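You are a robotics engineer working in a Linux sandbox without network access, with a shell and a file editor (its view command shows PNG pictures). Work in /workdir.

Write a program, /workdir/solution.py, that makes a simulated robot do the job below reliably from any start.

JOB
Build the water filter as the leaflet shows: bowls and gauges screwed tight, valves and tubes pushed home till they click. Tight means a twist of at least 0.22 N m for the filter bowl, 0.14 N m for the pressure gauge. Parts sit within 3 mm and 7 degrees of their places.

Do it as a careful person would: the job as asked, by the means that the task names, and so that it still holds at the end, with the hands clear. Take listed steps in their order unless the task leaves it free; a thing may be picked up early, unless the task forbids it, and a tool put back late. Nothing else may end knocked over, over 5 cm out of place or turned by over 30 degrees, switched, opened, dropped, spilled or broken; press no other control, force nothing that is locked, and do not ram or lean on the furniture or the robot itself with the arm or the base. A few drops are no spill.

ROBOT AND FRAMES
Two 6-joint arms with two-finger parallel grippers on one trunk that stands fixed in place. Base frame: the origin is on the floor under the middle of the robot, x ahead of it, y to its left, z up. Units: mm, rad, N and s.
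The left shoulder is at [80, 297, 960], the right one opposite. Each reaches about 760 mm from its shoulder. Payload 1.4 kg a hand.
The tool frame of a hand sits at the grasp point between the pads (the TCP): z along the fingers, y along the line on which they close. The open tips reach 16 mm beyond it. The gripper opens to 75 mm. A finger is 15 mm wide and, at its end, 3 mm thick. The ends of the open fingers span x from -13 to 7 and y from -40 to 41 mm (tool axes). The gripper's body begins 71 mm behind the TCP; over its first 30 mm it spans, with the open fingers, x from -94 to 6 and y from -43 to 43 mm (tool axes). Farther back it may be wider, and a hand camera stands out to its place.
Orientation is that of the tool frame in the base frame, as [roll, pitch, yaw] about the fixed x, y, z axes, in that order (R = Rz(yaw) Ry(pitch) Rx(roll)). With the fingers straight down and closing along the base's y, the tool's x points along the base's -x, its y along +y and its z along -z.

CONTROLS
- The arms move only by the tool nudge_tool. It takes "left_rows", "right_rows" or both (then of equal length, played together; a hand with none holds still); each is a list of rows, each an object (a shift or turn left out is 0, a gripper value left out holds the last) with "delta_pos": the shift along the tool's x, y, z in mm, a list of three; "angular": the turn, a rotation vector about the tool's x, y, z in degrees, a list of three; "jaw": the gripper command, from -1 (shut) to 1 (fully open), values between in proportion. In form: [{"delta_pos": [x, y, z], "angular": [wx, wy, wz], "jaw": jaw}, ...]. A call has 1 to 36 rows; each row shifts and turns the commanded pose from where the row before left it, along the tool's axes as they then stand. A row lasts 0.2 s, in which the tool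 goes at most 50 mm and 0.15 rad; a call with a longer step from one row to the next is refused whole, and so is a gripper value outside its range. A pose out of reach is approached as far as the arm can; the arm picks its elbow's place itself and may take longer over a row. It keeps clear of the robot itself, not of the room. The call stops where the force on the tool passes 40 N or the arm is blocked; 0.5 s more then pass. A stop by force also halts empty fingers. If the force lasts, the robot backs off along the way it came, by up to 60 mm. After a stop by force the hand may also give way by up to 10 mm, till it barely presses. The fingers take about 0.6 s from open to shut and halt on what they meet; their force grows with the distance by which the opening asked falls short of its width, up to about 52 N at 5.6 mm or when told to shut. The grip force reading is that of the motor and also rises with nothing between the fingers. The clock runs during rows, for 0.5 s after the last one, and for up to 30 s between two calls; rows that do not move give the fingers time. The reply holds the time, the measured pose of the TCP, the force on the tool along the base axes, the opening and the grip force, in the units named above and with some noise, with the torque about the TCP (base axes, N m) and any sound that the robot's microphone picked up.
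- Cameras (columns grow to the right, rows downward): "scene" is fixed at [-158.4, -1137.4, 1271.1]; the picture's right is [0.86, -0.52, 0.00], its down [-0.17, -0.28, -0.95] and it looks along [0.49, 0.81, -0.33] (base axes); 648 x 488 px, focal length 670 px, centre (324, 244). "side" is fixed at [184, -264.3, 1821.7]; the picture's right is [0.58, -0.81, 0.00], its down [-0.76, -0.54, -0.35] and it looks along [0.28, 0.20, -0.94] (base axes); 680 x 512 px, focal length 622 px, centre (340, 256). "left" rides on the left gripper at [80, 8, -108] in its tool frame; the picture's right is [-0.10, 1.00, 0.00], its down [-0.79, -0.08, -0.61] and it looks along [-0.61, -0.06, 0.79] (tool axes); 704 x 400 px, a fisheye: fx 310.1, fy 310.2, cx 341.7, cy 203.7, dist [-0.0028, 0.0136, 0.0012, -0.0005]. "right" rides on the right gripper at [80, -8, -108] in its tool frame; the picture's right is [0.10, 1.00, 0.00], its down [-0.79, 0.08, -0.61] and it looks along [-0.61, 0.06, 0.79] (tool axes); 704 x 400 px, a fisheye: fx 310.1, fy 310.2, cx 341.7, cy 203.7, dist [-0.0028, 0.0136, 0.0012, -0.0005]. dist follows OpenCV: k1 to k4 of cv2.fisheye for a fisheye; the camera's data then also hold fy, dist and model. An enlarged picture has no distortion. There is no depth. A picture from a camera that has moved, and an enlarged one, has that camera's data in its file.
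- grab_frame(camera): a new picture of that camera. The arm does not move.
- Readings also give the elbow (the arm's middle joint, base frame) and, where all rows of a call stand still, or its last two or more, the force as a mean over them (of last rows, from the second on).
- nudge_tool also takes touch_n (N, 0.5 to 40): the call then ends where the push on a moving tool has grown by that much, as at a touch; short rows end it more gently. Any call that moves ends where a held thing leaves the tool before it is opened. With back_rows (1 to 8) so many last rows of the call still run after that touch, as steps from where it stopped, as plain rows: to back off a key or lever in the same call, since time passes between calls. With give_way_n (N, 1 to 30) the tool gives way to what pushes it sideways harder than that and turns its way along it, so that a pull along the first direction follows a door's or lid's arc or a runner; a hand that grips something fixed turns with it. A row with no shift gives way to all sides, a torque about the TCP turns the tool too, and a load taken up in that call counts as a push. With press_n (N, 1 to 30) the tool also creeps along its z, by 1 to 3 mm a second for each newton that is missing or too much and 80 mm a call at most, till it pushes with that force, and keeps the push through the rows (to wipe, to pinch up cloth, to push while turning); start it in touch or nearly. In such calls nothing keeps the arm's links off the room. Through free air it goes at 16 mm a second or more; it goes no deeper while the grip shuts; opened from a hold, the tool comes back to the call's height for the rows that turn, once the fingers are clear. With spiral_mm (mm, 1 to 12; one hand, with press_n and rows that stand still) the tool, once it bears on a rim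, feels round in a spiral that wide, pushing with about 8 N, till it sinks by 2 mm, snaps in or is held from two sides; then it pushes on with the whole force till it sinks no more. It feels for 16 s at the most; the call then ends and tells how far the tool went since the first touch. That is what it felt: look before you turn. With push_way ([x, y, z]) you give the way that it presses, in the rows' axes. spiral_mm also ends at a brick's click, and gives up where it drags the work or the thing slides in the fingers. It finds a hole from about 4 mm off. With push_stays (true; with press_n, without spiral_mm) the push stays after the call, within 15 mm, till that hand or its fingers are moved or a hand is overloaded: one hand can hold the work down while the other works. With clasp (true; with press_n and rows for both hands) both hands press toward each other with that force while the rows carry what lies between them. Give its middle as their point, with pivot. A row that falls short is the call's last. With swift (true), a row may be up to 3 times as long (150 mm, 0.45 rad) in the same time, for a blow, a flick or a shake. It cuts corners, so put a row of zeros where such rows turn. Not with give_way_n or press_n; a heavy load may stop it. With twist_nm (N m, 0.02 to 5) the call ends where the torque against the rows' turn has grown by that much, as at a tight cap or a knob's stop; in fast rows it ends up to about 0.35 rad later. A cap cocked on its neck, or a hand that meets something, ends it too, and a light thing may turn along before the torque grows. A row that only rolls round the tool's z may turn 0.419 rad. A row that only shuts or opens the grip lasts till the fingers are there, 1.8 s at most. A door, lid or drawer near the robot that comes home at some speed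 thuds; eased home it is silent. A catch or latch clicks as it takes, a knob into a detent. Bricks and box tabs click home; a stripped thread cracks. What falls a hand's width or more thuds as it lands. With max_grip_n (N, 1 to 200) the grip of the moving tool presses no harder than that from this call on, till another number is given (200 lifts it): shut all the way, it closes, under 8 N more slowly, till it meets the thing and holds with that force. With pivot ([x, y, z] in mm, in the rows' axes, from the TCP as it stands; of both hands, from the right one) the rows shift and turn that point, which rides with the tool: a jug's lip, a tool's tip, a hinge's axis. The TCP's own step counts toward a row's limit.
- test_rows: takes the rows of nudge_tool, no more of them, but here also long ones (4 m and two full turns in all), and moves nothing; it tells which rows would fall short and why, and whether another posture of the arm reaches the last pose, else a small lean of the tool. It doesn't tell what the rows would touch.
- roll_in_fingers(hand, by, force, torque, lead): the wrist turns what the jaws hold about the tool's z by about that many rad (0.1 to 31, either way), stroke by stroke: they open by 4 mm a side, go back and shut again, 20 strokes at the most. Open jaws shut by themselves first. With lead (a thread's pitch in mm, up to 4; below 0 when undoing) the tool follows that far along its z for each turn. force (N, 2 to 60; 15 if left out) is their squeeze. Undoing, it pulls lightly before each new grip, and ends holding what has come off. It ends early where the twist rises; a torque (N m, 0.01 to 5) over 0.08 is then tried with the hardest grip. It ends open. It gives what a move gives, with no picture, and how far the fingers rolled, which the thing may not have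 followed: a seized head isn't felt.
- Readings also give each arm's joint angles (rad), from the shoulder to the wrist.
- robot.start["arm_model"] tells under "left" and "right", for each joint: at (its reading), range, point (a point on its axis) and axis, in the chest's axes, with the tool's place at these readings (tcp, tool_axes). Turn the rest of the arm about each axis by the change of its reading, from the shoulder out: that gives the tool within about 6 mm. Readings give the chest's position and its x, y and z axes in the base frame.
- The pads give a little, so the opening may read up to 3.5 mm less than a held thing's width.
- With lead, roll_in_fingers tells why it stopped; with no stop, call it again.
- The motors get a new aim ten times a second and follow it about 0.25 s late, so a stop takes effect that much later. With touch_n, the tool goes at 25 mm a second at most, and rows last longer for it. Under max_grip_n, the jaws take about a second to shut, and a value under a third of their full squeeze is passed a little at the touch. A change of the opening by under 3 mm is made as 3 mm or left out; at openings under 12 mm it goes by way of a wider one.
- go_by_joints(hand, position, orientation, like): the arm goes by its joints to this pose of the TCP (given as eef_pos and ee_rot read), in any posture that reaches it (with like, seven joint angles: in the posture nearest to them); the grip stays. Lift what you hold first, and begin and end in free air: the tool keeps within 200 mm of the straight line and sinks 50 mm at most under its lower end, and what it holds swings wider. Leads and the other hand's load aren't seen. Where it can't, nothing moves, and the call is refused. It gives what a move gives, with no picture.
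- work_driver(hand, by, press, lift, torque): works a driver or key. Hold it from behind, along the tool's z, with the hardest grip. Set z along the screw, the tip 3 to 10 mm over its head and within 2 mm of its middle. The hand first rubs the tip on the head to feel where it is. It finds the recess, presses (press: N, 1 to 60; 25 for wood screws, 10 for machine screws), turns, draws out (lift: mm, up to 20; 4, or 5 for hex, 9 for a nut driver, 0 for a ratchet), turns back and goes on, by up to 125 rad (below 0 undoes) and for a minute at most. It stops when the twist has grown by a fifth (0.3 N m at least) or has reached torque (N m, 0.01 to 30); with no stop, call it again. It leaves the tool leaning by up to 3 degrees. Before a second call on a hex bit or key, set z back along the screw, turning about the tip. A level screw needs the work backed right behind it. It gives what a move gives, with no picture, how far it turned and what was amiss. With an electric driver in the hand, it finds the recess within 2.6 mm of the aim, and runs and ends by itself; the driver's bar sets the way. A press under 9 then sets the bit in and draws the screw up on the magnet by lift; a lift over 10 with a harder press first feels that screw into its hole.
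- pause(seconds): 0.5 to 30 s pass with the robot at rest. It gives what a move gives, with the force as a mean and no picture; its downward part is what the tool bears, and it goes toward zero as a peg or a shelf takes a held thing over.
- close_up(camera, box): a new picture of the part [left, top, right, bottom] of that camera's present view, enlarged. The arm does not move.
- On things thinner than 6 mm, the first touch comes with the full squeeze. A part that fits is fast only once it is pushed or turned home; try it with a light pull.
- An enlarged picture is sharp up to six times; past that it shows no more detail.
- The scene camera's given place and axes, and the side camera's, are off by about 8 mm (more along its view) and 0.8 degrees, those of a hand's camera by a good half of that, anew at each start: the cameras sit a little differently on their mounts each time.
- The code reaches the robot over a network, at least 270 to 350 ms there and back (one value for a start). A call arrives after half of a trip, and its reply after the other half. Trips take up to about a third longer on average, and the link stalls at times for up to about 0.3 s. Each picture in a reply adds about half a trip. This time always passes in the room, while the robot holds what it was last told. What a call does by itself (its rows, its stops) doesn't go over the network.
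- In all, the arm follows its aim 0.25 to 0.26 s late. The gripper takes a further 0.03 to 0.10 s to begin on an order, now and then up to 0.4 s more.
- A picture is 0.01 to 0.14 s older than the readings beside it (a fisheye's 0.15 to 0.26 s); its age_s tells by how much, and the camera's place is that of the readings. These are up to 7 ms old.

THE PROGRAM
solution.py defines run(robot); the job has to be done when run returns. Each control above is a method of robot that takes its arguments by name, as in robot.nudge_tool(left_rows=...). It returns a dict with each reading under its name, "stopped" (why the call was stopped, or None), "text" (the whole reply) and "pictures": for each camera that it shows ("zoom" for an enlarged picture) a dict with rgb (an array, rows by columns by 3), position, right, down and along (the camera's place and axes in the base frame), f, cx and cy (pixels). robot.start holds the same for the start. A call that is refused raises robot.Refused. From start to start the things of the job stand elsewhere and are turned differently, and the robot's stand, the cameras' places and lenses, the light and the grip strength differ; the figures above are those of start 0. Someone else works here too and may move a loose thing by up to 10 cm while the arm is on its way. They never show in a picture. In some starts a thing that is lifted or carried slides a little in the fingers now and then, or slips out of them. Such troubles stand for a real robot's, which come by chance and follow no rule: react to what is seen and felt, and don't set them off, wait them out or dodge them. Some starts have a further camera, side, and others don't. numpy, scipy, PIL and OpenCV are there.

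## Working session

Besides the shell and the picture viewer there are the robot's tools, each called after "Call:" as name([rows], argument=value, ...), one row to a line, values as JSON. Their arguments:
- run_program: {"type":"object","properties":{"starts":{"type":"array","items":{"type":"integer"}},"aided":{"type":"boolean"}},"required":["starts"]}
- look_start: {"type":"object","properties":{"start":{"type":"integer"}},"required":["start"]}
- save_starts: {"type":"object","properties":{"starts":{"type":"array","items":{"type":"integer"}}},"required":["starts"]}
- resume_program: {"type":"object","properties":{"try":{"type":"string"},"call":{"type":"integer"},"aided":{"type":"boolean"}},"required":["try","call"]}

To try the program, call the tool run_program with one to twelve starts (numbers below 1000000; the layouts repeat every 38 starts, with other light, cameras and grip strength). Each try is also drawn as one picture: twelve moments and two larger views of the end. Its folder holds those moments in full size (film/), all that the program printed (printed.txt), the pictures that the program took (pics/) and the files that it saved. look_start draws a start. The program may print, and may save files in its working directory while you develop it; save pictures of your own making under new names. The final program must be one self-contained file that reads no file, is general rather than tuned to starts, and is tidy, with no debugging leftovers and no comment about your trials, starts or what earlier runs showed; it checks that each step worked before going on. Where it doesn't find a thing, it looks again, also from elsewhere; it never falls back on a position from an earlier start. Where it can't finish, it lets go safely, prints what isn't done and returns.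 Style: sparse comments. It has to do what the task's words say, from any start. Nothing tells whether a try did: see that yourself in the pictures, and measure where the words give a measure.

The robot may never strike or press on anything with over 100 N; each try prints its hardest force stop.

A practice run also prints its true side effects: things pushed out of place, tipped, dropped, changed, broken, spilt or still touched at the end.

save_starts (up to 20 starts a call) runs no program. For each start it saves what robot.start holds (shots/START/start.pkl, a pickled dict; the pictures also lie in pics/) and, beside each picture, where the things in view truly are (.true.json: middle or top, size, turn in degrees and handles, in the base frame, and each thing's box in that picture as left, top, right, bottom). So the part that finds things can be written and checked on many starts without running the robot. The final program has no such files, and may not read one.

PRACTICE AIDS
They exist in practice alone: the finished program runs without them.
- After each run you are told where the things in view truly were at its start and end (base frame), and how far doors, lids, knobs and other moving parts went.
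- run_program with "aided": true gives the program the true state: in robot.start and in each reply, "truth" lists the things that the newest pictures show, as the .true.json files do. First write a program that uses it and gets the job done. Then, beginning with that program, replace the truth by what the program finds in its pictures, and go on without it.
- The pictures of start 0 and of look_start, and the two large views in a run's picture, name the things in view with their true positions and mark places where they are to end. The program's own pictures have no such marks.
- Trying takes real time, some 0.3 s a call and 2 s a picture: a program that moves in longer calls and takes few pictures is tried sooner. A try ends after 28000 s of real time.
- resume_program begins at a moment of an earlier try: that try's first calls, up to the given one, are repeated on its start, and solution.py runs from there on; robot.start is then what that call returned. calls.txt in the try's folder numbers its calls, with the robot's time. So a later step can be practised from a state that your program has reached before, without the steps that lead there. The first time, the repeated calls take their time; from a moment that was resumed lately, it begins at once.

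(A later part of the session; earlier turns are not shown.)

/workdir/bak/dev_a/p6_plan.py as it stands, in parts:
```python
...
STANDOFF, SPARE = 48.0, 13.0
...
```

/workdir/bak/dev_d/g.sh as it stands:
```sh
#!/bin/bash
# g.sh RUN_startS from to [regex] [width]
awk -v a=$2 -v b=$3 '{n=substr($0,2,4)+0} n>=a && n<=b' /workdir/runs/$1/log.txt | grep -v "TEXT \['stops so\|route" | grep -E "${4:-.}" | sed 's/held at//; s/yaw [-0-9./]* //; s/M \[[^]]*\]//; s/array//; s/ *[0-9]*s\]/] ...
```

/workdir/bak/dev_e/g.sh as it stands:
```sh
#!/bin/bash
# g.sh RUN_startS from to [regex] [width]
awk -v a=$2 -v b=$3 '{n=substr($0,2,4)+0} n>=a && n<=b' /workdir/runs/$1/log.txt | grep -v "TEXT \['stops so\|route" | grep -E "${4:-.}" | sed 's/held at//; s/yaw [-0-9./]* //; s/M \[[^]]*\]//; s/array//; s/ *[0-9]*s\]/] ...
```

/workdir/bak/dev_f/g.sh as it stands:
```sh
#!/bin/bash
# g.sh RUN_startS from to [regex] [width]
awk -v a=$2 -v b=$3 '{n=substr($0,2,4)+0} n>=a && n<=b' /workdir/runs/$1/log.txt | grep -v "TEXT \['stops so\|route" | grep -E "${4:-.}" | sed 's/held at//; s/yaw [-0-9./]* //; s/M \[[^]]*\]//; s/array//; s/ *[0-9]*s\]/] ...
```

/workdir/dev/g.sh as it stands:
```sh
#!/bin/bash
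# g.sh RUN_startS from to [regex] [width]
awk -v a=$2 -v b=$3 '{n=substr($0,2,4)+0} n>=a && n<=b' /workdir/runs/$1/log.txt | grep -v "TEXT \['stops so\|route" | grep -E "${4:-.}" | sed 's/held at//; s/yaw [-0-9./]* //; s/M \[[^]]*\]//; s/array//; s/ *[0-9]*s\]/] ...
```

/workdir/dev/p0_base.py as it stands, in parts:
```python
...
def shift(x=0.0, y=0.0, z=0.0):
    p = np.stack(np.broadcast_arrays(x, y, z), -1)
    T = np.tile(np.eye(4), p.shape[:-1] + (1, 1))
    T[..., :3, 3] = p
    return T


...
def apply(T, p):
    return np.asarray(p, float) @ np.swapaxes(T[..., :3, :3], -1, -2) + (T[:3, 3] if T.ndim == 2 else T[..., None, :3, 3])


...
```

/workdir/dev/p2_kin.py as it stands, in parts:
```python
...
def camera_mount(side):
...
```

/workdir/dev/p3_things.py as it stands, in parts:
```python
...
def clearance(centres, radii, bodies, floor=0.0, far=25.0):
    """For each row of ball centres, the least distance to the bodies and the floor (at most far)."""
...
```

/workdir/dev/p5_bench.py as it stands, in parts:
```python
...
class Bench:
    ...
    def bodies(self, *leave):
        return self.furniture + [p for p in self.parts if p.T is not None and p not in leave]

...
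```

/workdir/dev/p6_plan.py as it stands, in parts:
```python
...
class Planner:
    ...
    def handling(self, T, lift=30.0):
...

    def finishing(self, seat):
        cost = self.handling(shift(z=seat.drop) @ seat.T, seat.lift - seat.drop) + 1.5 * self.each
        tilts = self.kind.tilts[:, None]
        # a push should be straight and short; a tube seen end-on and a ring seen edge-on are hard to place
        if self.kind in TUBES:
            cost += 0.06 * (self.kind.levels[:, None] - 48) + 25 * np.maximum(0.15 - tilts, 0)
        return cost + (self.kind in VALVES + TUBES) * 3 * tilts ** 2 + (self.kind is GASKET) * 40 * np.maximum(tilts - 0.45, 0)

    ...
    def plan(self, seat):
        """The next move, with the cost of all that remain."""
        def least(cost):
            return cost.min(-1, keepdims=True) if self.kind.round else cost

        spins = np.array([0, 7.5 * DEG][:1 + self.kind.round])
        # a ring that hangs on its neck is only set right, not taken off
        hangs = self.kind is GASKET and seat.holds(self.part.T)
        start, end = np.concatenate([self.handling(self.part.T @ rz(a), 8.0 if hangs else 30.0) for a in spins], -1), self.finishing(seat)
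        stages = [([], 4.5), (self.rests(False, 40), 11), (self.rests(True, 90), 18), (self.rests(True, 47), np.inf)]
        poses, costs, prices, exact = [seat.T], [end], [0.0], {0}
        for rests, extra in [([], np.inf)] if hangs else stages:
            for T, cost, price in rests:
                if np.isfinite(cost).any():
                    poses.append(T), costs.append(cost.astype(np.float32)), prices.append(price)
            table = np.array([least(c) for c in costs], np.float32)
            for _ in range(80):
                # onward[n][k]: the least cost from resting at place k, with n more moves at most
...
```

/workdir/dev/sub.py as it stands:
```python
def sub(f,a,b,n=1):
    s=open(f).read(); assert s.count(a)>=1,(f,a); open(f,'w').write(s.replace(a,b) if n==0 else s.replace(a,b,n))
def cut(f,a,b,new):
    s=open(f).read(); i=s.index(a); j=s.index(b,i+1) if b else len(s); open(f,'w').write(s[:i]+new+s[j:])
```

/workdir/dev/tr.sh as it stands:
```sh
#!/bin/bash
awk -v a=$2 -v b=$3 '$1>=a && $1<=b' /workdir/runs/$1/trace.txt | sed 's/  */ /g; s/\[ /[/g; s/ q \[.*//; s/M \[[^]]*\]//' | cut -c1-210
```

```bash
cd /workdir; bash dev/g.sh 063_start14 59 260 "plan|see |TROUBLE|grip|entered|check|NUDGED|put|STOP" 150 | sed 's/F \[[^]]*\]//'; echo; grep TROUBLE runs/063_start19/log.txt; bash dev/g.sh 063_start19 59 200 "plan|see |TROUBLE|grip|entered|check|NUDGED|put|STOP" 150 | sed 's/F \[[^]]*\]//'
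```

```text
[ 59] see bowl True (([ -28.8, -462.7, 26.8]), 'err [-0.4 -0.9 -0.2] tilt 89.0/91')
[ 59] plan gasket at [-150. 89. 15.] c3.9 left h3 t0 270 seat 1.3s
[ 62] see gasket True (([-149.2, -1.2, 15.3]), 'err [ 0.8 -1.2 0.3] tilt 0.3/0')
[ 62] see carbon cartridge True (([-98.8, 229.7, 44.8]), 'err [-0.8 -2.3 2.8] tilt 0.4/0')
[ 62] see gasket True (([-149.5, 87.7, 15.3]), 'err [ 0.5 -0.3 0.3] tilt 0.2/0')
[ 62] plan gasket at [-150. 88. 15.] c3.9 left h3 t0 270 seat 2.3s
[ 64] see gasket True (([-148.4, 87.4, 15.3]), 'err [ 1.6 -0.6 0.3] tilt 0.5/0')
[ 66] see gasket True (([-148.4, 87.4, 15.3]), 'err [ 1.6 -0.6 0.3] tilt 0.6/0')
[ 70] grip  gap 31.9 grip 5.7
[ 72] STOP nudge_tool stopped in row 30 (left hand): the held thing left the tool
[ 72] TROUBLE Trouble the gasket slipped out of the fingers
[ 77] see gasket False 
[ 80] see gasket False 
[ 99] see gasket False 
[ 118] see gasket False 
[ 122] see gasket False 
[ 136] see gasket True (([-57.4, 88.4, 23.2]), 'err [ 5.6 0.4 -0.8] tilt 5.6/55')
[ 136] plan gasket at [-149. -1. 15.] c3.9 left h3 t0 270 seat 1.3s
[ 138] see gasket True (([-60.6, 87.3, 24.9]), 'err [ 2.4 -0.7 0.9] tilt 6.8/55')
[ 138] see gasket True (([-149.6, -88.8, 15.3]), 'err [ 0.4 -0.8 0.3] tilt 0.4/0')
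[ 138] see gasket True (([-149.4, -0.5, 15.2]), 'err [ 0.6 -0.5 0.2] tilt 0.3/0')
[ 138] plan gasket at [-149. -0. 15.] c3.9 left h3 t0 270 seat 1.1s
[ 140] see gasket True (([-149. , -0.8, 15.9]), 'err [ 1. -0.8 0.9] tilt 0.5/0')
[ 141] see gasket True (([-149. , -0.8, 15.9]), 'err [ 1. -0.8 0.9] tilt 0.5/0')
[ 145] grip  gap 31.1 grip 5.2
[ 152] grip  gap 55.1 grip 24.6
[ 155] peck [ 1.1 -0.9 5.8 0.1 -0.3 -0. ] el 0.90  gap 55.1 grip 23.9
[ 161] peck [ 0.8 -0.3 2.3 0. -0. 0.1] el 0.91  gap 55.1 grip 24.9
[ 163] entered gasket 15 calls
[ 164] lower to 7.0 got [ 1.2 -0.3 8.3]  gap 55.1 grip 24.6
[ 168] check gasket True [0. 0. 0. 0. 0. 0.] TRUE [ 8. 80. 33.] tilt 0 want [ 8.5 80. 33. ]
[ 168] plan gasket at [-61. 87. 25.] c39.6 left h11 t30 0 seat 1.6s
[ 170] see carbon cartridge True (([-99.7, 230.2, 44.7]), 'err [-1.7 -1.8 2.7] tilt 0.9/0')
[ 170] see gasket False 
[ 170] plan gasket at [-61. 87. 25.] c39.6 right h11 t30 0 seat 1.3s
[ 173] see gasket True (([-62.3, 88.7, 25. ]), 'err [0.7 0.7 1. ] tilt 34.5/55')
[ 173] TROUBLE Trouble the gasket is not as it was
[ 175] plan gasket at [-62. 89. 25.] c5.4 right h3 t25 120 seat 1.2s
[ 177] see carbon cartridge True (([-99.1, 230.8, 44.7]), 'err [-1.1 -1.2 2.7] tilt 0.8/0')
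[ 177] see gasket True (([-61.9, 88.8, 24.8]), 'err [1.1 0.8 0.8] tilt 34.5/55')
[ 177] plan gasket at [-62. 89. 25.] c5.5 right h3 t25 120 seat 0.9s
[ 180] see gasket True (([-61.8, 90. , 24.2]), 'err [1.2 2. 0.2] tilt 54.7/55')
[ 180] TROUBLE Trouble the gasket is not as it was
[ 182] plan gasket at [-150. -89. 15.] c4.2 right h3 t20 90 seat 1.0s
[ 184] see bowl False 
[ 184] see bowl True (([-118.3, -224.9, 26.6]), 'err [ 1.6 -1.1 -0.5] tilt 91.7/91')
[ 184] see gasket True (([-149.3, -88.3, 15.4]), 'err [ 0.7 -0.3 0.4] tilt 0.4/0')
[ 184] plan gasket at [-149. -88. 15.] c4.2 right h3 t20 90 seat 1.2s
[ 186] see gasket True (([-149.3, -86.6, 15.2]), 'err [0.7 1.4 0.2] tilt 0.4/0')
[ 187] see gasket True (([-149.5, -86.8, 15.2]), 'err [0.5 1.2 0.2] tilt 0.6/0')
[ 194] grip  gap 32.2 grip 5.1
[ 200] grip  gap 55.1 grip 25.4
[ 202] peck [-0.4 -0.7 -0.2 0.5 0.2 0.6] el 1.07  gap 55.1 grip 24.7
[ 204] entered gasket 8 calls
[ 205] lower to 7.0 got [0.9 0.2 9.1]  gap 55.1 grip 24.8
[ 209] check gasket True [0. 0. 0. 0. 0. 0.] TRUE [ 8. -80. 33.] tilt 0 want [ 8.5 -80. 33. ]
[ 209] plan gasket at [-62. 90. 24.] c6.5 right h3 t25 142 seat 0.4s
[ 211] see carbon cartridge True (([-97.4, 229.5, 44.5]), 'err [ 0.6 -2.5 2.5] tilt 0.9/0')
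[ 211] see gasket True (([-62.3, 88.8, 24.1]), 'err [0.7 0.8 0.1] tilt 54.6/55')
[ 211] plan gasket at [-62. 89. 24.] c6.5 right h3 t25 142 seat 0.5s
[ 213] see gasket True (([-62.5, 89.5, 24.3]), 'err [0.5 1.5 0.3] tilt 54.0/55')
[ 214] see gasket True (([-62.6, 89.4, 24.3]), 'err [0.4 1.4 0.3] tilt 53.9/55')
[ 219] grip  gap 30.4 grip 7.6
[ 225] grip  gap 54.2 grip 24.5
[ 237] TROUBLE Trouble the part could not be lined up
[ 251] check gasket False [ 2.2 -2.4 12.8 17.8 24.7 0. ] TRUE [12. -3. 46.] tilt 30 want [ 8.5 0. 33. ]
[ 251] plan gasket at [12. -3. 45.] c24.1 left h3 t50 322 seat 0.7s
[ 255] see gasket True (([12.5, -3.5, 45.5]), 'err [ 0.5 -0.5 -0.5] tilt 30.3/30')
[ 255] plan gasket at [12. -4. 46.] c24.0 right h3 t45 345 seat 0.3s
[ 258] see gasket True (([13.1, -3.1, 45.5]), 'err [ 1.1 -0.1 -0.5] tilt 30.3/30')
[ 259] see gasket True (([13. , -3.1, 45.5]), 'err [ 1. -0.1 -0.5] tilt 30.2/30')

[  65   154s] TROUBLE Trouble the gasket is not as it was
[  74   173s] TROUBLE Trouble the gasket is not as it was
[ 986  2187s] TROUBLE Trouble the gauge does not go in
[ 59] see bowl True (([-120.3, -457.6, 26.6]), 'err [ 3.8 -3.7 -0.4] tilt 90.2/91')
[ 60] see bowl True (([ 136.6, -345.6, 27.1]), 'err [ 5.1 -3.4 0.1] tilt 89.4/91')
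[ 60] plan gasket at [-149. 90. 15.] c6.0 left h3 t20 255 seat 2.5s
[ 63] see gasket True (([-150. , 1.1, 14.8]), 'err [ 0. 1.1 -0.2] tilt 0.0/0')
[ 63] see polishing cartridge True (([-225.2, 79.3, 44.1]), 'err [1.8 1.3 2.1] tilt 0.2/0')
[ 63] see sediment cartridge True (([-123.2, 158.1, 44.6]), 'err [-0.2 0.1 2.6] tilt 0.2/0')
[ 63] see gauge True (([-168.7, 236.9, 14.7]), 'err [ 0.3 1.9 -0.8] tilt 0.8/0')
[ 63] see gauge False 
[ 63] see gasket True (([-149.3, 89.1, 14.8]), 'err [ 0.7 1.1 -0.2] tilt 0.3/0')
[ 63] plan gasket at [-149. 89. 15.] c6.5 left h3 t20 255 seat 1.8s
[ 65] see gasket False 
[ 65] TROUBLE Trouble the gasket is not as it was
[ 70] see gasket True (([-149.4, 89.1, 14.4]), 'err [ 0.6 1.1 -0.6] tilt 0.4/0')
[ 70] plan gasket at [-149. 89. 14.] c9.7 left h3 t20 255 seat 1.5s
[ 72] see gasket True (([-150.3, 0.6, 14.7]), 'err [-0.3 0.6 -0.3] tilt 0.0/0')
[ 72] see polishing cartridge True (([-226.1, 79.2, 44.1]), 'err [0.9 1.2 2.1] tilt 0.6/0')
[ 72] see sediment cartridge True (([-122.5, 158.1, 44.9]), 'err [0.5 0.1 2.9] tilt 0.4/0')
[ 72] see gauge False 
[ 72] see gauge True (([-77.9, 29.5, 14.7]), 'err [-0.8 0.5 -0.8] tilt 0.9/0')
[ 72] see gasket True (([-150. , 88.6, 14.3]), 'err [-0. 0.6 -0.7] tilt 0.4/0')
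[ 72] plan gasket at [-150. 89. 14.] c9.8 left h3 t20 255 seat 1.0s
[ 74] see gasket False 
[ 74] TROUBLE Trouble the gasket is not as it was
[ 79] see gasket True (([-148.8, 89.2, 14.9]), 'err [ 1.2 1.2 -0.1] tilt 0.1/0')
[ 79] plan gasket at [-150. 1. 15.] c3.3 left h3 t0 270 seat 1.5s
[ 81] see gasket True (([-149.6, 88.5, 14.6]), 'err [ 0.4 0.5 -0.4] tilt 0.1/0')
[ 81] see gasket True (([-149.8, -87.7, 15.1]), 'err [0.2 0.3 0.1] tilt 0.1/0')
[ 81] see polishing cartridge True (([-225.5, 78.7, 44.5]), 'err [1.5 0.7 2.5] tilt 0.2/0')
[ 81] see sediment cartridge False 
[ 81] see gauge True (([-76. , 29.5, 14.7]), 'err [ 1. 0.5 -0.8] tilt 0.8/0')
[ 81] see gasket True (([-149.8, 0.6, 14.6]), 'err [ 0.2 0.6 -0.4] tilt 0.1/0')
[ 81] plan gasket at [-150. 1. 15.] c3.3 left h3 t0 270 seat 1.2s
[ 83] see gasket True (([-149.8, 0.4, 14.9]), 'err [ 0.2 0.4 -0.1] tilt 0.4/0')
[ 84] see gasket True (([-149.8, 0.3, 14.9]), 'err [ 0.2 0.3 -0.1] tilt 0.4/0')
[ 88] grip  gap 31.9 grip 4.8
[ 95] grip  gap 55.0 grip 25.0
[ 97] peck [0. 0.5 2.2 0.1 0.1 0.2] el 1.12  gap 55.0 grip 24.6
[ 99] entered gasket 8 calls
[ 100] lower to 7.0 got [-0.1 1. 8.6]  gap 55.0 grip 24.5
[ 104] check gasket True [0. 0. 0. 0. 0. 0.] TRUE [ 8. 0. 33.] tilt 0 want [ 8.5 0. 33. ]
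[ 104] plan gasket at [-150. -88. 15.] c4.1 left h3 t15 270 seat 1.0s
[ 106] see gauge True (([-78.1, 29.8, 14.6]), 'err [-1.1 0.8 -0.9] tilt 0.8/0')
[ 106] see gasket True (([-151.7, -87.9, 15.1]), 'err [-1.7 0.1 0.1] tilt 0.1/0')
[ 106] plan gasket at [-152. -88. 15.] c4.1 left h3 t15 270 seat 0.7s
[ 108] see gasket True (([-151.7, -88.1, 15.4]), 'err [-1.7 -0.1 0.4] tilt 0.6/0')
[ 109] see gasket True (([-151.7, -88. , 15.3]), 'err [-1.7 -0. 0.3] tilt 0.6/0')
[ 115] grip  gap 32.1 grip 3.9
[ 121] grip  gap 54.8 grip 24.6
[ 126] peck [-0.1 0.9 0.4 -0.1 -0. -0. ] el 0.97  gap 54.8 grip 24.0
[ 128] entered gasket 11 calls
[ 129] lower to 7.0 got [ 0.3 -0. 9.6]  gap 54.8 grip 24.1
[ 133] check gasket True [0. 0. 0. 0. 0. 0.] TRUE [ 8. -80. 33.] tilt 0 want [ 8.5 -80. 33. ]
[ 133] plan gasket at [-150. 88. 15.] c6.8 left h3 t20 255 seat 1.0s
[ 135] see polishing cartridge True (([-226.3, 80.1, 44.6]), 'err [0.7 2.1 2.6] tilt 0.2/0')
[ 135] see sediment cartridge True (([-122.6, 159.5, 45.2]), 'err [0.4 1.5 3.2] tilt 0.3/0')
[ 135] see gauge False 
[ 135] see gauge True (([-77.7, 31.5, 14.5]), 'err [-0.6 2.5 -1. ] tilt 0.8/0')
[ 135] see gasket True (([-150.4, 89.1, 14.6]), 'err [-0.4 1.1 -0.4] tilt 0.2/0')
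[ 135] plan gasket at [-150. 89. 15.] c11.8 left h3 t25 262 seat 1.0s
[ 137] see gasket True (([-149.2, 88.5, 14.4]), 'err [ 0.8 0.5 -0.6] tilt 0.4/0')
[ 138] see gasket True (([-149.2, 88.3, 14.2]), 'err [ 0.8 0.3 -0.8] tilt 0.5/0')
[ 143] grip  gap 33.0 grip 5.8
[ 149] grip  gap 54.6 grip 24.8
[ 151] peck [ 0.6 0.1 0.8 0.1 -0.4 0. ] el 1.72  gap 54.6 grip 24.9
[ 153] entered gasket 8 calls
[ 154] lower to 7.0 got [ 0.5 -0.2 8.5]  gap 54.6 grip 24.5
[ 158] check gasket True [0. 0. 0. 0. 0. 0.] TRUE [ 8. 80. 33.] tilt 0 want [ 8.5 80. 33. ]
[ 158] plan sediment cartridge at [-123. 159. 45.] c2.5 left h68 t10 0 seat 1.4s
[ 160] see polishing cartridge True (([-226. , 80.1, 44.6]), 'err [1. 2.1 2.6] tilt 0.9/0')
[ 160] see gauge True (([-169.1, 237.4, 15.1]), 'err [-0.1 2.4 -0.4] tilt 0.8/0')
[ 160] see gauge True (([-77.5, 30.7, 14.7]), 'err [-0.5 1.7 -0.8] tilt 0.9/0')
[ 160] see sediment cartridge True (([-122.9, 159.6, 45.4]), 'err [0.1 1.6 3.4] tilt 0.5/0')
[ 160] plan sediment cartridge at [-123. 160. 45.] c2.5 left h68 t10 0 seat 1.0s
[ 162] see sediment cartridge True (([-123.2, 159.7, 45.4]), 'err [-0.2 1.7 3.4] tilt 0.3/0')
[ 163] see sediment cartridge True (([-123.2, 159.7, 45.5]), 'err [-0.2 1.7 3.5] tilt 0.3/0')
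[ 167] grip  gap 33.6 grip 54.2
[ 174] peck [-0.4 -0.2 -0.3 0.2 0.3 0.1] el 1.13  gap 33.6 grip 54.8
[ 176] entered sediment cartridge 6 calls
[ 177] lower to -3.0 got [-1.7 0.2 0.5]  gap 33.6 grip 54.0
[ 178] push 6.0 z 50.8  gap 33.6 grip 54.2
[ 182] check sediment cartridge True [0. 0. 0. 0. 0. 0.] TRUE [ 8. 79. 92.] tilt 0 want [ 8.5 80. 91.9]
[ 182] plan carbon cartridge at [ 28. 267. 44.] c2.6 left h55 t15 0 seat 0.7s
[ 184] see carbon cartridge True (([ 30.1, 268.9, 43.9]), 'err [0.1 1.9 1.9] tilt 0.0/0')
[ 184] plan carbon cartridge at [ 30. 269. 44.] c2.6 left h55 t15 0 seat 0.5s
[ 186] see carbon cartridge True (([ 29. , 268.5, 43.8]), 'err [-1. 1.5 1.8] tilt 0.3/0')
[ 187] see carbon cartridge True (([ 29. , 268.5, 43.8]), 'err [-1. 1.5 1.8] tilt 0.3/0')
[ 193] grip  gap 34.0 grip 53.7
```

```bash
cd /workdir; python3 dev/show.py 063_start19 3 0.7 65 74 137 063_start14:136 063_start14:228 063_start14:235; bash dev/g.sh 063_start14 219 237 "see_held|TROUBLE|grip" 150 | sed 's/F \[[^]]*\]//'; bash dev/g.sh 063_start21 115 160 "plan|see|TROUBLE|grip|entered|check|NUDGED|put|STOP" 150 | sed 's/F \[[^]]*\]//'
```

```text
[ 219] grip  gap 30.4 grip 7.6
[ 225] grip  gap 54.2 grip 24.5
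[ 226] see_held 0.0 [ 6.8 -1.6 55.9] lean [ 0.5 -0.3] err [-8.2 4.4 -1.1] tilt 0.6/11
[ 227] see_held 0.0 [ 6.8 -1.6 55.9] lean [ 0.5 -0.3] err [-8.2 4.4 -1.1] tilt 0.6/11
[ 227] see_held 0.0 [ 6.8 -1.6 55.9] lean [ 0.5 -0.3] err [-8.2 4.4 -1.1] tilt 0.6/11
[ 228] see_held 0.0 [ 6.9 -1.7 55.9] lean [ 0.5 -0.3] err [-8.1 4.3 -1.1] tilt 0.6/11
[ 229] see_held 0.0 [ 6.9 -1.7 55.9] lean [ 0.5 -0.3] err [-8.1 4.3 -1.1] tilt 0.6/11
[ 229] see_held 0.0 [ 6.9 -1.7 55.9] lean [ 0.5 -0.3] err [-8.1 4.3 -1.1] tilt 0.6/11
[ 230] see_held 0.0 [ 6.9 -1.7 55.9] lean [ 0.5 -0.3] err [-8.1 4.3 -1.1] tilt 0.6/11
[ 231] see_held 0.0 [ 6.9 -1.7 55.9] lean [ 0.5 -0.3] err [-8.1 4.3 -1.1] tilt 0.6/11
[ 231] see_held 0.0 [ 6.9 -1.7 55.9] lean [ 0.5 -0.3] err [-8.1 4.3 -1.1] tilt 0.6/11
[ 232] see_held 0.0 [ 6.9 -1.7 55.9] lean [ 0.6 -0.3] err [-8.1 4.3 -1.1] tilt 0.6/11
[ 233] see_held 0.0 [ 6.9 -1.7 55.9] lean [ 0.6 -0.3] err [-8.1 4.3 -1.1] tilt 0.6/11
[ 233] see_held 0.0 [ 6.9 -1.7 55.9] lean [ 0.6 -0.3] err [-8.1 4.3 -1.1] tilt 0.6/11
[ 234] see_held 0.0 [ 6.9 -1.7 55.9] lean [ 0.6 -0.3] err [-8.1 4.3 -1.1] tilt 0.6/11
[ 235] see_held 0.0 [ 6.9 -1.7 55.9] lean [ 0.6 -0.3] err [-8.1 4.3 -1.1] tilt 0.6/11
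[ 235] see_held 0.0 [ 6.9 -1.7 55.9] lean [ 0.6 -0.3] err [-8.1 4.3 -1.1] tilt 0.6/11
[ 236] see_held 0.0 [ 6.9 -1.7 55.9] lean [ 0.6 -0.3] err [-8.1 4.3 -1.1] tilt 0.7/11
[ 237] see_held 0.0 [ 6.9 -1.7 55.9] lean [ 0.6 -0.3] err [-8.1 4.3 -1.1] tilt 0.7/11
[ 237] see_held 0.0 [ 6.9 -1.7 55.9] lean [ 0.6 -0.3] err [-8.1 4.3 -1.1] tilt 0.7/11
[ 237] TROUBLE Trouble the part could not be lined up
[ 116] see bowl False 
[ 116] see gasket True (([-151.4, -87.7, 15.3]), 'err [-1.4 0.3 0.3] tilt 0.4/0')
[ 116] plan gasket at [-151. -88. 15.] c4.4 right h3 t20 90 seat 0.8s
[ 118] see gasket True (([-150.1, -87.9, 15.3]), 'err [-0.1 0.1 0.3] tilt 0.5/0')
[ 121] see gasket True (([-150.4, -87.5, 15.2]), 'err [-0.4 0.5 0.2] tilt 0.5/0')
[ 125] grip  gap 32.3 grip 4.2
[ 131] grip  gap 55.0 grip 24.2
[ 132] see_held 0.9931506849315068 [ 10.7 -78.1 58.1] lean [-0.4 -0.1] err [ 0.7 -0.1 -0.9] tilt 0.5/0
[ 133] peck [-2.8 -0.9 2.5 -0.3 0.7 0. ] el 0.95  gap 55.0 grip 23.8
[ 135] see_held 0.967479674796748 [ 6.7 -80.7 44.1] lean [-10.4 -2.8] err [ 1.2 0.1 -0.9] tilt 10.8/11
[ 137] see_held 0.912751677852349 [ 4.4 -81.5 47.2] lean [-9.8 -2.8] err [0.9 0.3 0.2] tilt 10.3/10
[ 137] TROUBLE Trouble the place is out of reach
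[ 149] check gasket False [ 0.6 0. 10.4 9.4 -13.7 -0. ] TRUE [ 7. -80. 45.] tilt 16 want [ 8.5 -80. 33. ]
[ 149] plan gasket at [ 8. -80. 43.] c6.2 right h3 t25 37 seat 0.8s
[ 151] see gasket True (([ 8.3, -80.8, 43.4]), 'err [ 1.3 -0.8 -1.6] tilt 16.5/16')
[ 151] plan gasket at [ 8. -81. 43.] c6.2 right h3 t25 37 seat 0.7s
[ 153] see gasket True (([ 7.9, -80.4, 43.9]), 'err [ 0.9 -0.4 -1.1] tilt 15.9/16')
[ 154] see gasket True (([ 7.9, -80.4, 43.8]), 'err [ 0.9 -0.4 -1.2] tilt 15.8/16')
[ 160] grip  gap 55.4 grip 6.9
```

View /tmp/m.png

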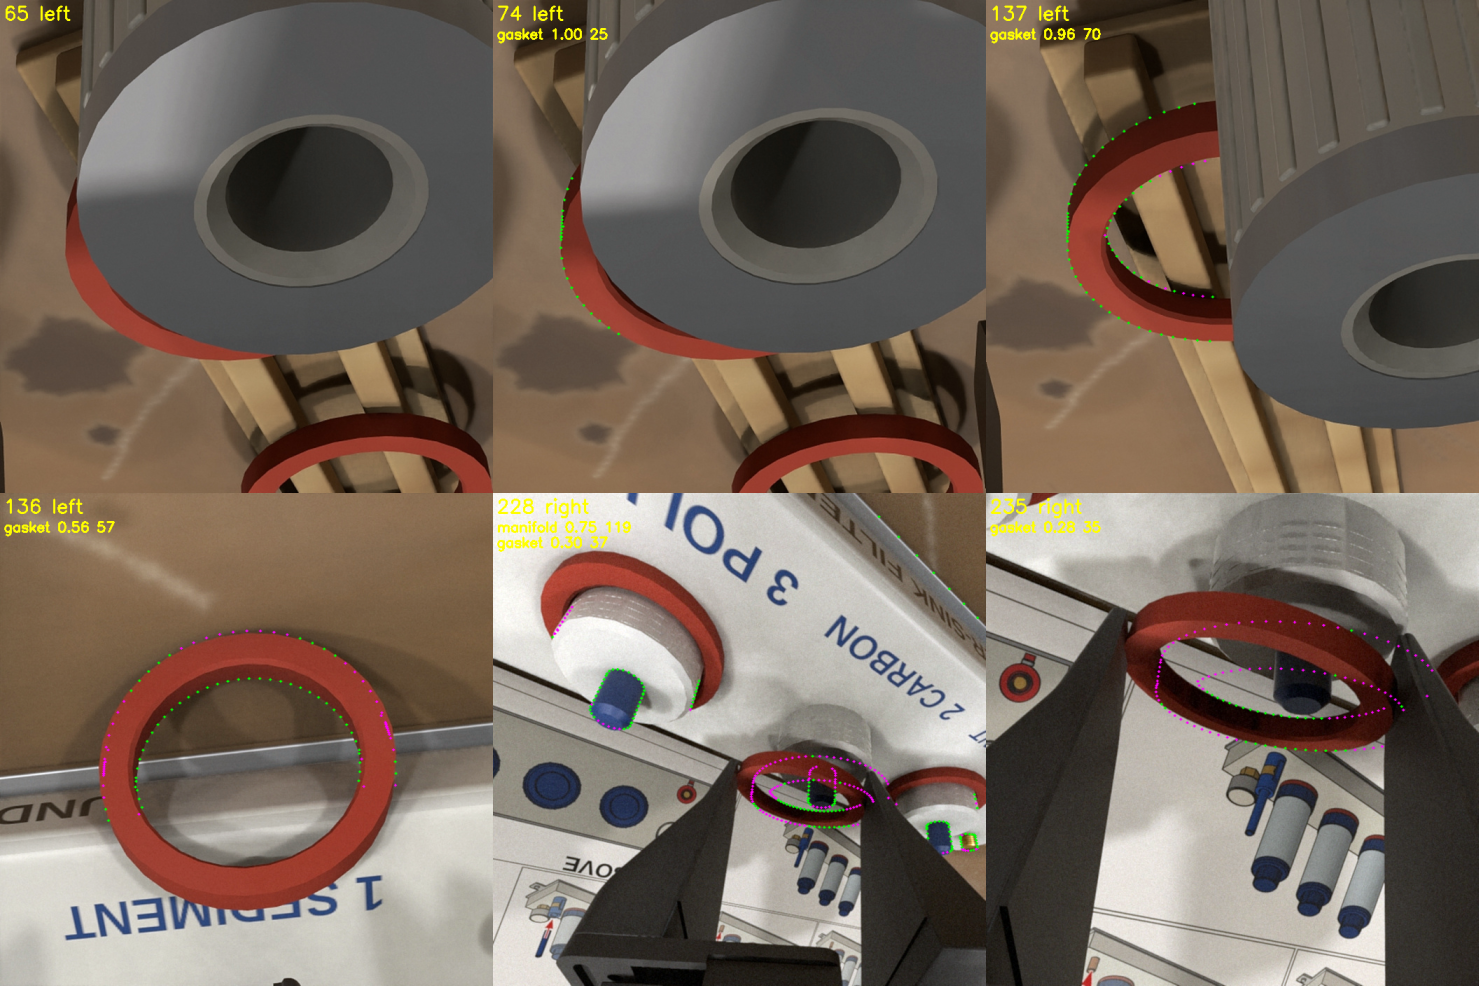

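```bash
cd /workdir/dev; python3 - <<'F'
from sub import *
f='p6_plan.py'
sub(f,'''    def finishing(self, seat):''','''    def hidden(self, T):
        """Whether something stands between the camera and the part at T, just before each grasp."""
        eyes, middle = (T @ self.kind.grasps @ shift(z=-STANDOFF) @ camera_mount(0))[..., None, :3, 3], apply(T, self.kind.middle)
        return clearance(middle + (eyes - middle) * np.linspace(0.3, 0.9, 8)[:, None], 0, self.bench.bodies(self.part), -99) < 0

    def finishing(self, seat):''')
sub(f,'''        start, end = np.concatenate([self.handling(self.part.T @ rz(a), 8.0 if hangs else 30.0) for a in spins], -1), self.finishing(seat)
''','''        start = np.concatenate([self.handling(T, 8.0 if hangs else 30.0) + 4 * self.hidden(T) for T in self.part.T @ rz(spins)], -1)
        end = self.finishing(seat)
''')
F
cd ..; grep TROUBLE runs/063_start15/log.txt; n=$(grep "fingers missed" runs/063_start15/log.txt | awk '{print substr($0,2,4)+0}'); bash dev/g.sh 063_start15 $((n-25)) $((n+30)) "plan|see inlet|TROUBLE|grip|NUDGED|put|STOP" 150 | sed 's/F \[[^]]*\]//'; bash dev/tr.sh 063_start15 $((n-6)) $n; echo;  bash dev/g.sh 063_start20 640 740 "plan|see gauge|see_held|TROUBLE|grip|NUDGED|put|STOP" 150 | sed 's/F \[[^]]*\]//' | head -50;  bash dev/g.sh 063_start20 900 945 "plan|see gauge|see_held|TROUBLE|grip|NUDGED|put|STOP" 150 | sed 's/F \[[^]]*\]//' | head -30
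```

```text
[ 574  1350s] TROUBLE Trouble the bowl is not as it was
[1124  2473s] TROUBLE Trouble the fingers missed the inlet valve
[1102] grip  gap 38.9 grip 18.6
[1103] twist 0.41  gap 39.1 grip 19.2
[1108] grip  gap 39.1 grip 18.0
[1109] twist 0.46  gap 39.1 grip 18.1
[1113] plan inlet valve at [-75. 160. 9.] c10.4 left h8 t110 120 rest [-130. 396. 13.] 0 3.2s
[1116] see inlet valve True (([-74.4, 158.6, 9. ]), 'err [-3.8 -1.4 0.1] tilt 90.4/90')
[1116] plan inlet valve at [-74. 159. 9.] c10.4 left h8 t110 120 rest [-130. 396. 13.] 0 3.4s
[1118] see inlet valve True (([-73.8, 158.8, 9. ]), 'err [-3.1 -1.3 0.1] tilt 90.2/90')
[1119] see inlet valve True (([-73.8, 158.8, 9. ]), 'err [-3.1 -1.3 0.1] tilt 90.2/90')
[1124] grip  gap 32.5 grip 50.7
[1124] TROUBLE Trouble the fingers missed the inlet valve
[1131] see inlet valve True (([-73.6, 156.2, 8.9]), 'err [-2.9 -3. -0. ] tilt 90.3/90')
[1131] plan inlet valve at [-74. 156. 9.] c13.5 left h8 t110 120 rest [-130. 396. 13.] 0 3.0s
[1133] see inlet valve True (([-73.9, 157. , 8.7]), 'err [-3.2 -2.2 -0.2] tilt 90.3/90')
[1133] plan inlet valve at [-74. 157. 9.] c13.5 left h8 t110 120 rest [-130. 396. 13.] 0 2.8s
[1135] see inlet valve True (([-74.2, 156.9, 8.9]), 'err [-3.5 -2.3 0. ] tilt 90.1/90')
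[1136] see inlet valve True (([-74.3, 156.9, 9. ]), 'err [-3.5 -2.3 0.1] tilt 90.1/90')
[1142] grip  gap 24.8 grip 51.1
[1151] lower to -3.0 got [ 0.3 0.5 -1. ]  gap 24.8 grip 51.6
[1154] put inlet valve [-137. 422.1 8.9]
[1154] plan inlet valve at [-137. 422. 9.] c6.2 left h42 t55 120 rest [-60. 320. 0.] 1 1.8s
1120 l follow<line<settle 7 at [-90.8 177. 39.5] moved [8.9 -8.7 -26.3 -0.7 -0.6 0.7] short [1.2 -0.2 -2.4 -0.1 -0.2 0.5] F [-3.9 2.8 1. ]  gap 38.8 grip 0.0 room 12.0
1121 l hop<settle<reach_in 9 at [-91.7 176.4 37.3] moved [2.3 -2.7 -7.3 -0.1 -0.2 0.2] short [1.6 -0.6 -0.7 -0.1 -0.2 0.3] F [-5.5 3.7 1.8]  gap 38.8 grip 0.1 room 12.0
1122 l follow<line<settle 4 at [-89. 172.4 24.4] moved [2.7 -4. -12.9 0.1 -0.2 -0.3] short [1.8 -0.1 -1. 0.1 -0.3 0.1] F [-5.5 3.7 1.8]  gap 38.8 grip 0.1 room 8.0
1123 l grip<take<place 1 at [-88.1 172.4 24. ] moved [0.9 0. -0.4 0. 0.1 0. ] short [1.1 -1. -0.2 -0. -0.5 0. ] F [-6.9 4.2 2.3]  gap 32.5 grip 50.8 room 9.9
1124 l grip<take<place 2 at [-88. 172.4 24.1] moved [0.1 -0. 0.1 -0. -0. -0. ] short [2.1 -0.9 0.4 -0.1 -0.6 0.1] F [-6.8 3.3 2.8]  gap 32.5 grip 50.7 room 9.7

[ 642] grip  gap 33.1 grip 25.9
[ 643] twist 0.44  gap 32.9 grip 26.1
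[ 647] plan gauge at [-186. 219. 17.] c2.8 left h26 t-25 45 seat 0.9s
[ 650] see gauge True (([-185.5, 219.3, 17.5]), 'err [-1.5 -0.7 2. ] tilt 1.0/0')
[ 650] plan gauge at [-186. 219. 18.] c2.8 left h26 t-25 45 seat 0.8s
[ 652] see gauge True (([-186. , 220.1, 19.9]), 'err [-2.1 0. 4.4] tilt 1.3/0')
[ 653] see gauge True (([-185.7, 220.9, 23.8]), 'err [-1.7 0.9 8.3] tilt 1.3/0')
[ 655] see gauge True (([-186. , 221. , 24.3]), 'err [-2.1 1. 8.8] tilt 1.2/0')
[ 660] grip  gap 38.4 grip 54.1
[ 661] STOP nudge_tool stopped in row 6 (left hand): the held thing left the tool
[ 661] TROUBLE Trouble the gauge slipped out of the fingers
[ 666] see gauge True (([-185.6, 219.5, 14.6]), 'err [ 1.4 -0.5 -0.9] tilt 0.7/0')
[ 666] plan gauge at [-186. 220. 15.] c2.8 left h26 t-25 75 seat 0.7s
[ 668] see gauge True (([-186.9, 220. , 20.8]), 'err [-0. -0.1 5.3] tilt 4.9/0')
[ 668] plan gauge at [-187. 220. 21.] c2.8 left h26 t-25 75 seat 0.6s
[ 670] see gauge True (([-186.8, 219.5, 20.4]), 'err [ 0.1 -0.6 4.8] tilt 4.9/0')
[ 670] plan gauge at [-187. 219. 20.] c2.8 left h26 t-25 75 seat 0.7s
[ 672] see gauge True (([-187.9, 221.7, 23.4]), 'err [-1. 1.6 7.9] tilt 4.7/0')
[ 674] see gauge True (([-188.2, 221.5, 24.3]), 'err [-1.3 1.4 8.8] tilt 4.6/0')
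[ 678] grip  gap 38.8 grip 54.3
[ 680] see_held 0.7840909090909091 [-189.5 220.6 34.4] lean [-2.8 -3.8] err [-1.3 -0.5 6.3] tilt 4.7/1
[ 680] see_held 0.752851711026616 [-189.4 220.6 34.1] lean [-2.8 -3.6] err [-1.3 -0.5 6. ] tilt 4.6/1
[ 682] see_held 0.0 [ 28.3 149.5 54.1] lean [ 0.4 -0.4] err [1.4 2.4 6.1] tilt 0.6/5
[ 682] see_held 0.7 [ 27.7 148.4 44.8] lean [2.8 4.2] err [ 1.5 2.7 -3.2] tilt 5.1/5
[ 682] TROUBLE Trouble the gauge has slid in the fingers
[ 687] see_held 0.6108949416342413 [-186.2 221. 43.4] lean [-7.5 -4.9] err [-0.4 -0.5 4.2] tilt 9.0/5
[ 687] see_held 0.7604562737642585 [-186.5 221.1 45.6] lean [-7.3 -6.5] err [-0.7 -0.9 6.4] tilt 9.9/5
[ 689] lower to -3.0 got [-0.1 0.6 -2.7]  gap 38.6 grip 54.1
[ 692] put gauge [-188.4 222.1 24.3]
[ 694] plan gauge at [-188. 222. 24.] c2.8 right h26 t35 60 seat 1.0s
[ 697] see gauge True (([-184.3, 220.9, 23.9]), 'err [ 1.6 -1.1 8.4] tilt 4.4/0')
[ 697] plan gauge at [-184. 221. 24.] c2.8 right h26 t35 60 seat 0.8s
[ 700] see gauge True (([-184.3, 227.4, 21.7]), 'err [1.7 5.4 6.2] tilt 0.6/0')
[ 702] see gauge True (([-184.9, 227.4, 21.2]), 'err [1.1 5.4 5.7] tilt 0.7/0')
[ 706] grip  gap 38.8 grip 54.1
[ 708] see_held 0.7468354430379747 [-186.3 223.1 27.6] lean [1.1 0.4] err [1. 5.2 6.6] tilt 1.1/1
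[ 708] see_held 0.7468354430379747 [-186.3 223.1 27.6] lean [1.1 0.4] err [1. 5.2 6.6] tilt 1.1/1
[ 711] see_held 0.5672131147540984 [ 28.3 -152. 53.5] lean [0.6 0.6] err [ 1.4 -0.8 -0.5] tilt 0.9/0
[ 711] see_held 0.5540983606557377 [ 28.3 -152. 53.6] lean [0.7 0.6] err [ 1.5 -0.9 -0.4] tilt 0.9/0
[ 713] see_held 0.5547703180212014 [ 30.2 -150.5 48.3] lean [-0.1 0.4] err [ 0.2 -0.4 -0.7] tilt 0.4/1
[ 714] peck [ 0.5 0.4 0.8 0.1 -0.3 -0. ] el 1.28  gap 39.0 grip 52.9
[ 716] see_held 0.4409722222222222 [ 29.7 -148.1 34.4] lean [-0.2 -0.1] err [ 0.7 -0.1 -0.6] tilt 0.2/0
[ 717] lower to 4.0 got [0.5 0.1 4.1]  gap 39.0 grip 54.0
[ 727] grip  gap 39.0 grip 15.9
[ 728] twist 0.09  gap 39.0 grip 15.9
[ 735] grip  gap 39.0 grip 16.0
[ 736] twist 0.11  gap 39.1 grip 16.6
[ 901] see_held 0.0 [ 28. 146.4 41.1] lean [0.5 0.8] err [-0.8 -1.3 6.1] tilt 0.9/0
[ 904] see_held 0.0 [ 29.5 150. 53.9] lean [-0. -0.8] err [0.5 2.8 5.9] tilt 0.8/0
[ 904] see_held 0.0 [ 29.5 150. 53.9] lean [-0. -0.8] err [0.5 2.8 5.9] tilt 0.8/0
[ 906] see_held 0.0 [ 30.5 144.1 50.8] lean [-0.5 0.3] err [-0.7 0.2 6.8] tilt 0.6/2
[ 907] see_held 0.0 [ 30.5 144.1 50.8] lean [-0.5 0.3] err [-0.7 0.2 6.8] tilt 0.6/2
[ 907] see_held 0.0 [ 30.5 144.1 50.8] lean [-0.5 0.3] err [-0.7 0.2 6.8] tilt 0.6/2
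[ 909] see_held 0.0 [ 30.8 145.8 49.4] lean [0.3 0.3] err [-1.2 -1.1 6.4] tilt 0.4/2
[ 910] see_held 0.0 [ 30.8 145.8 49.4] lean [0.3 0.3] err [-1.2 -1.1 6.4] tilt 0.4/2
[ 910] see_held 0.5943775100401606 [ 31.2 146.7 38.9] lean [0.1 1.7] err [-0.7 0.2 -4.1] tilt 1.7/2
[ 912] see_held 0.5665236051502146 [ 27.5 149. 45.2] lean [0.4 0.5] err [-0.4 0.2 -1.8] tilt 0.7/0
[ 913] peck [ 1.9 0.4 4. -0.4 0.2 0.4] el 0.97  gap 38.4 grip 53.2
[ 915] see_held 0.5189873417721519 [ 31. 148.8 37.7] lean [0.2 0.6] err [-1. -0. -3.3] tilt 0.6/0
[ 918] see_held 0.592741935483871 [ 28.7 148.6 56. ] lean [0.2 0. ] err [ 0.7 0.6 -3. ] tilt 0.2/0
[ 918] see_held 0.5967741935483871 [ 28.7 148.6 56. ] lean [0.2 0. ] err [ 0.7 0.6 -3. ] tilt 0.2/0
[ 918] TROUBLE Trouble the gauge has slid in the fingers
[ 924] see_held 0.5714285714285714 [-142.2 459.8 37.4] lean [-0.9 -1.9] err [-2.5 0.3 1.4] tilt 2.1/2
[ 924] see_held 0.6179245283018868 [-143.4 460. 40.2] lean [ 0.7 -5.1] err [-3.2 -0.5 4.1] tilt 5.2/2
[ 926] lower to -3.0 got [ 0.3 0.3 -3.8]  gap 38.4 grip 53.3
[ 929] put gauge [-147.6 461. 21.6]
[ 931] plan gauge at [-148. 461. 22.] c2.9 left h26 t40 60 seat 0.6s
[ 933] see gauge True (([-146.5, 459. , 21.5]), 'err [-2.6 -2. 6. ] tilt 0.1/0')
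[ 933] plan gauge at [-147. 459. 21.] c2.9 left h26 t40 60 seat 0.5s
[ 937] see gauge True (([-144.1, 463. , 17.4]), 'err [-0.1 2. 1.9] tilt 0.5/0')
[ 939] see gauge True (([-144.7, 462.9, 17.1]), 'err [-0.7 1.9 1.6] tilt 0.5/0')
[ 943] grip  gap 38.6 grip 54.3
[ 945] see_held 0.5875 [-147.2 462.9 28.1] lean [-0.6 0. ] err [-0.4 2. 0.1] tilt 0.6/1
[ 945] see_held 0.590625 [-147.2 462.9 28.1] lean [-0.6 0. ] err [-0.4 1.9 0.1] tilt 0.6/1
```

```bash
cd /workdir; wc -l dev/p*.py; cat solution.py; cat dev/build.sh; cat dev/devsol.sh; ls runs | tail -20
```

```text
   103 dev/p0_base.py
   347 dev/p1_vision.py
    56 dev/p2_kin.py
   162 dev/p3_things.py
   247 dev/p4_arm.py
   356 dev/p5_bench.py
   243 dev/p6_plan.py
   172 dev/p7_hand.py
   257 dev/p8_job.py
    38 dev/pl1.py
    20 dev/pl10.py
    16 dev/pl2.py
     6 dev/pl3.py
    12 dev/pl4.py
     6 dev/pl5.py
    28 dev/pl6.py
    19 dev/pl7.py
    26 dev/pl8.py
    14 dev/pl9.py
  2128 total
import sys
sys.path.insert(0,'/workdir/dev')
from hooks import *
def run(robot): whole(robot,[4])
#!/bin/bash
cat /workdir/dev/p[0-8]*.py > /workdir/solution.py; wc -l /workdir/solution.py
#!/bin/bash
cat > /workdir/solution.py <<'F'
import sys
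sys.path.insert(0,'/workdir/dev')
from hooks import *
def run(robot): whole(robot)
F
060_start118
061_start153
061_start155
062_start152
062_start157
063_start12
063_start13
063_start14
063_start15
063_start16
063_start17
063_start18
063_start19
063_start20
063_start21
064_start14
064_start16
064_start17
064_start18
064_start21
```

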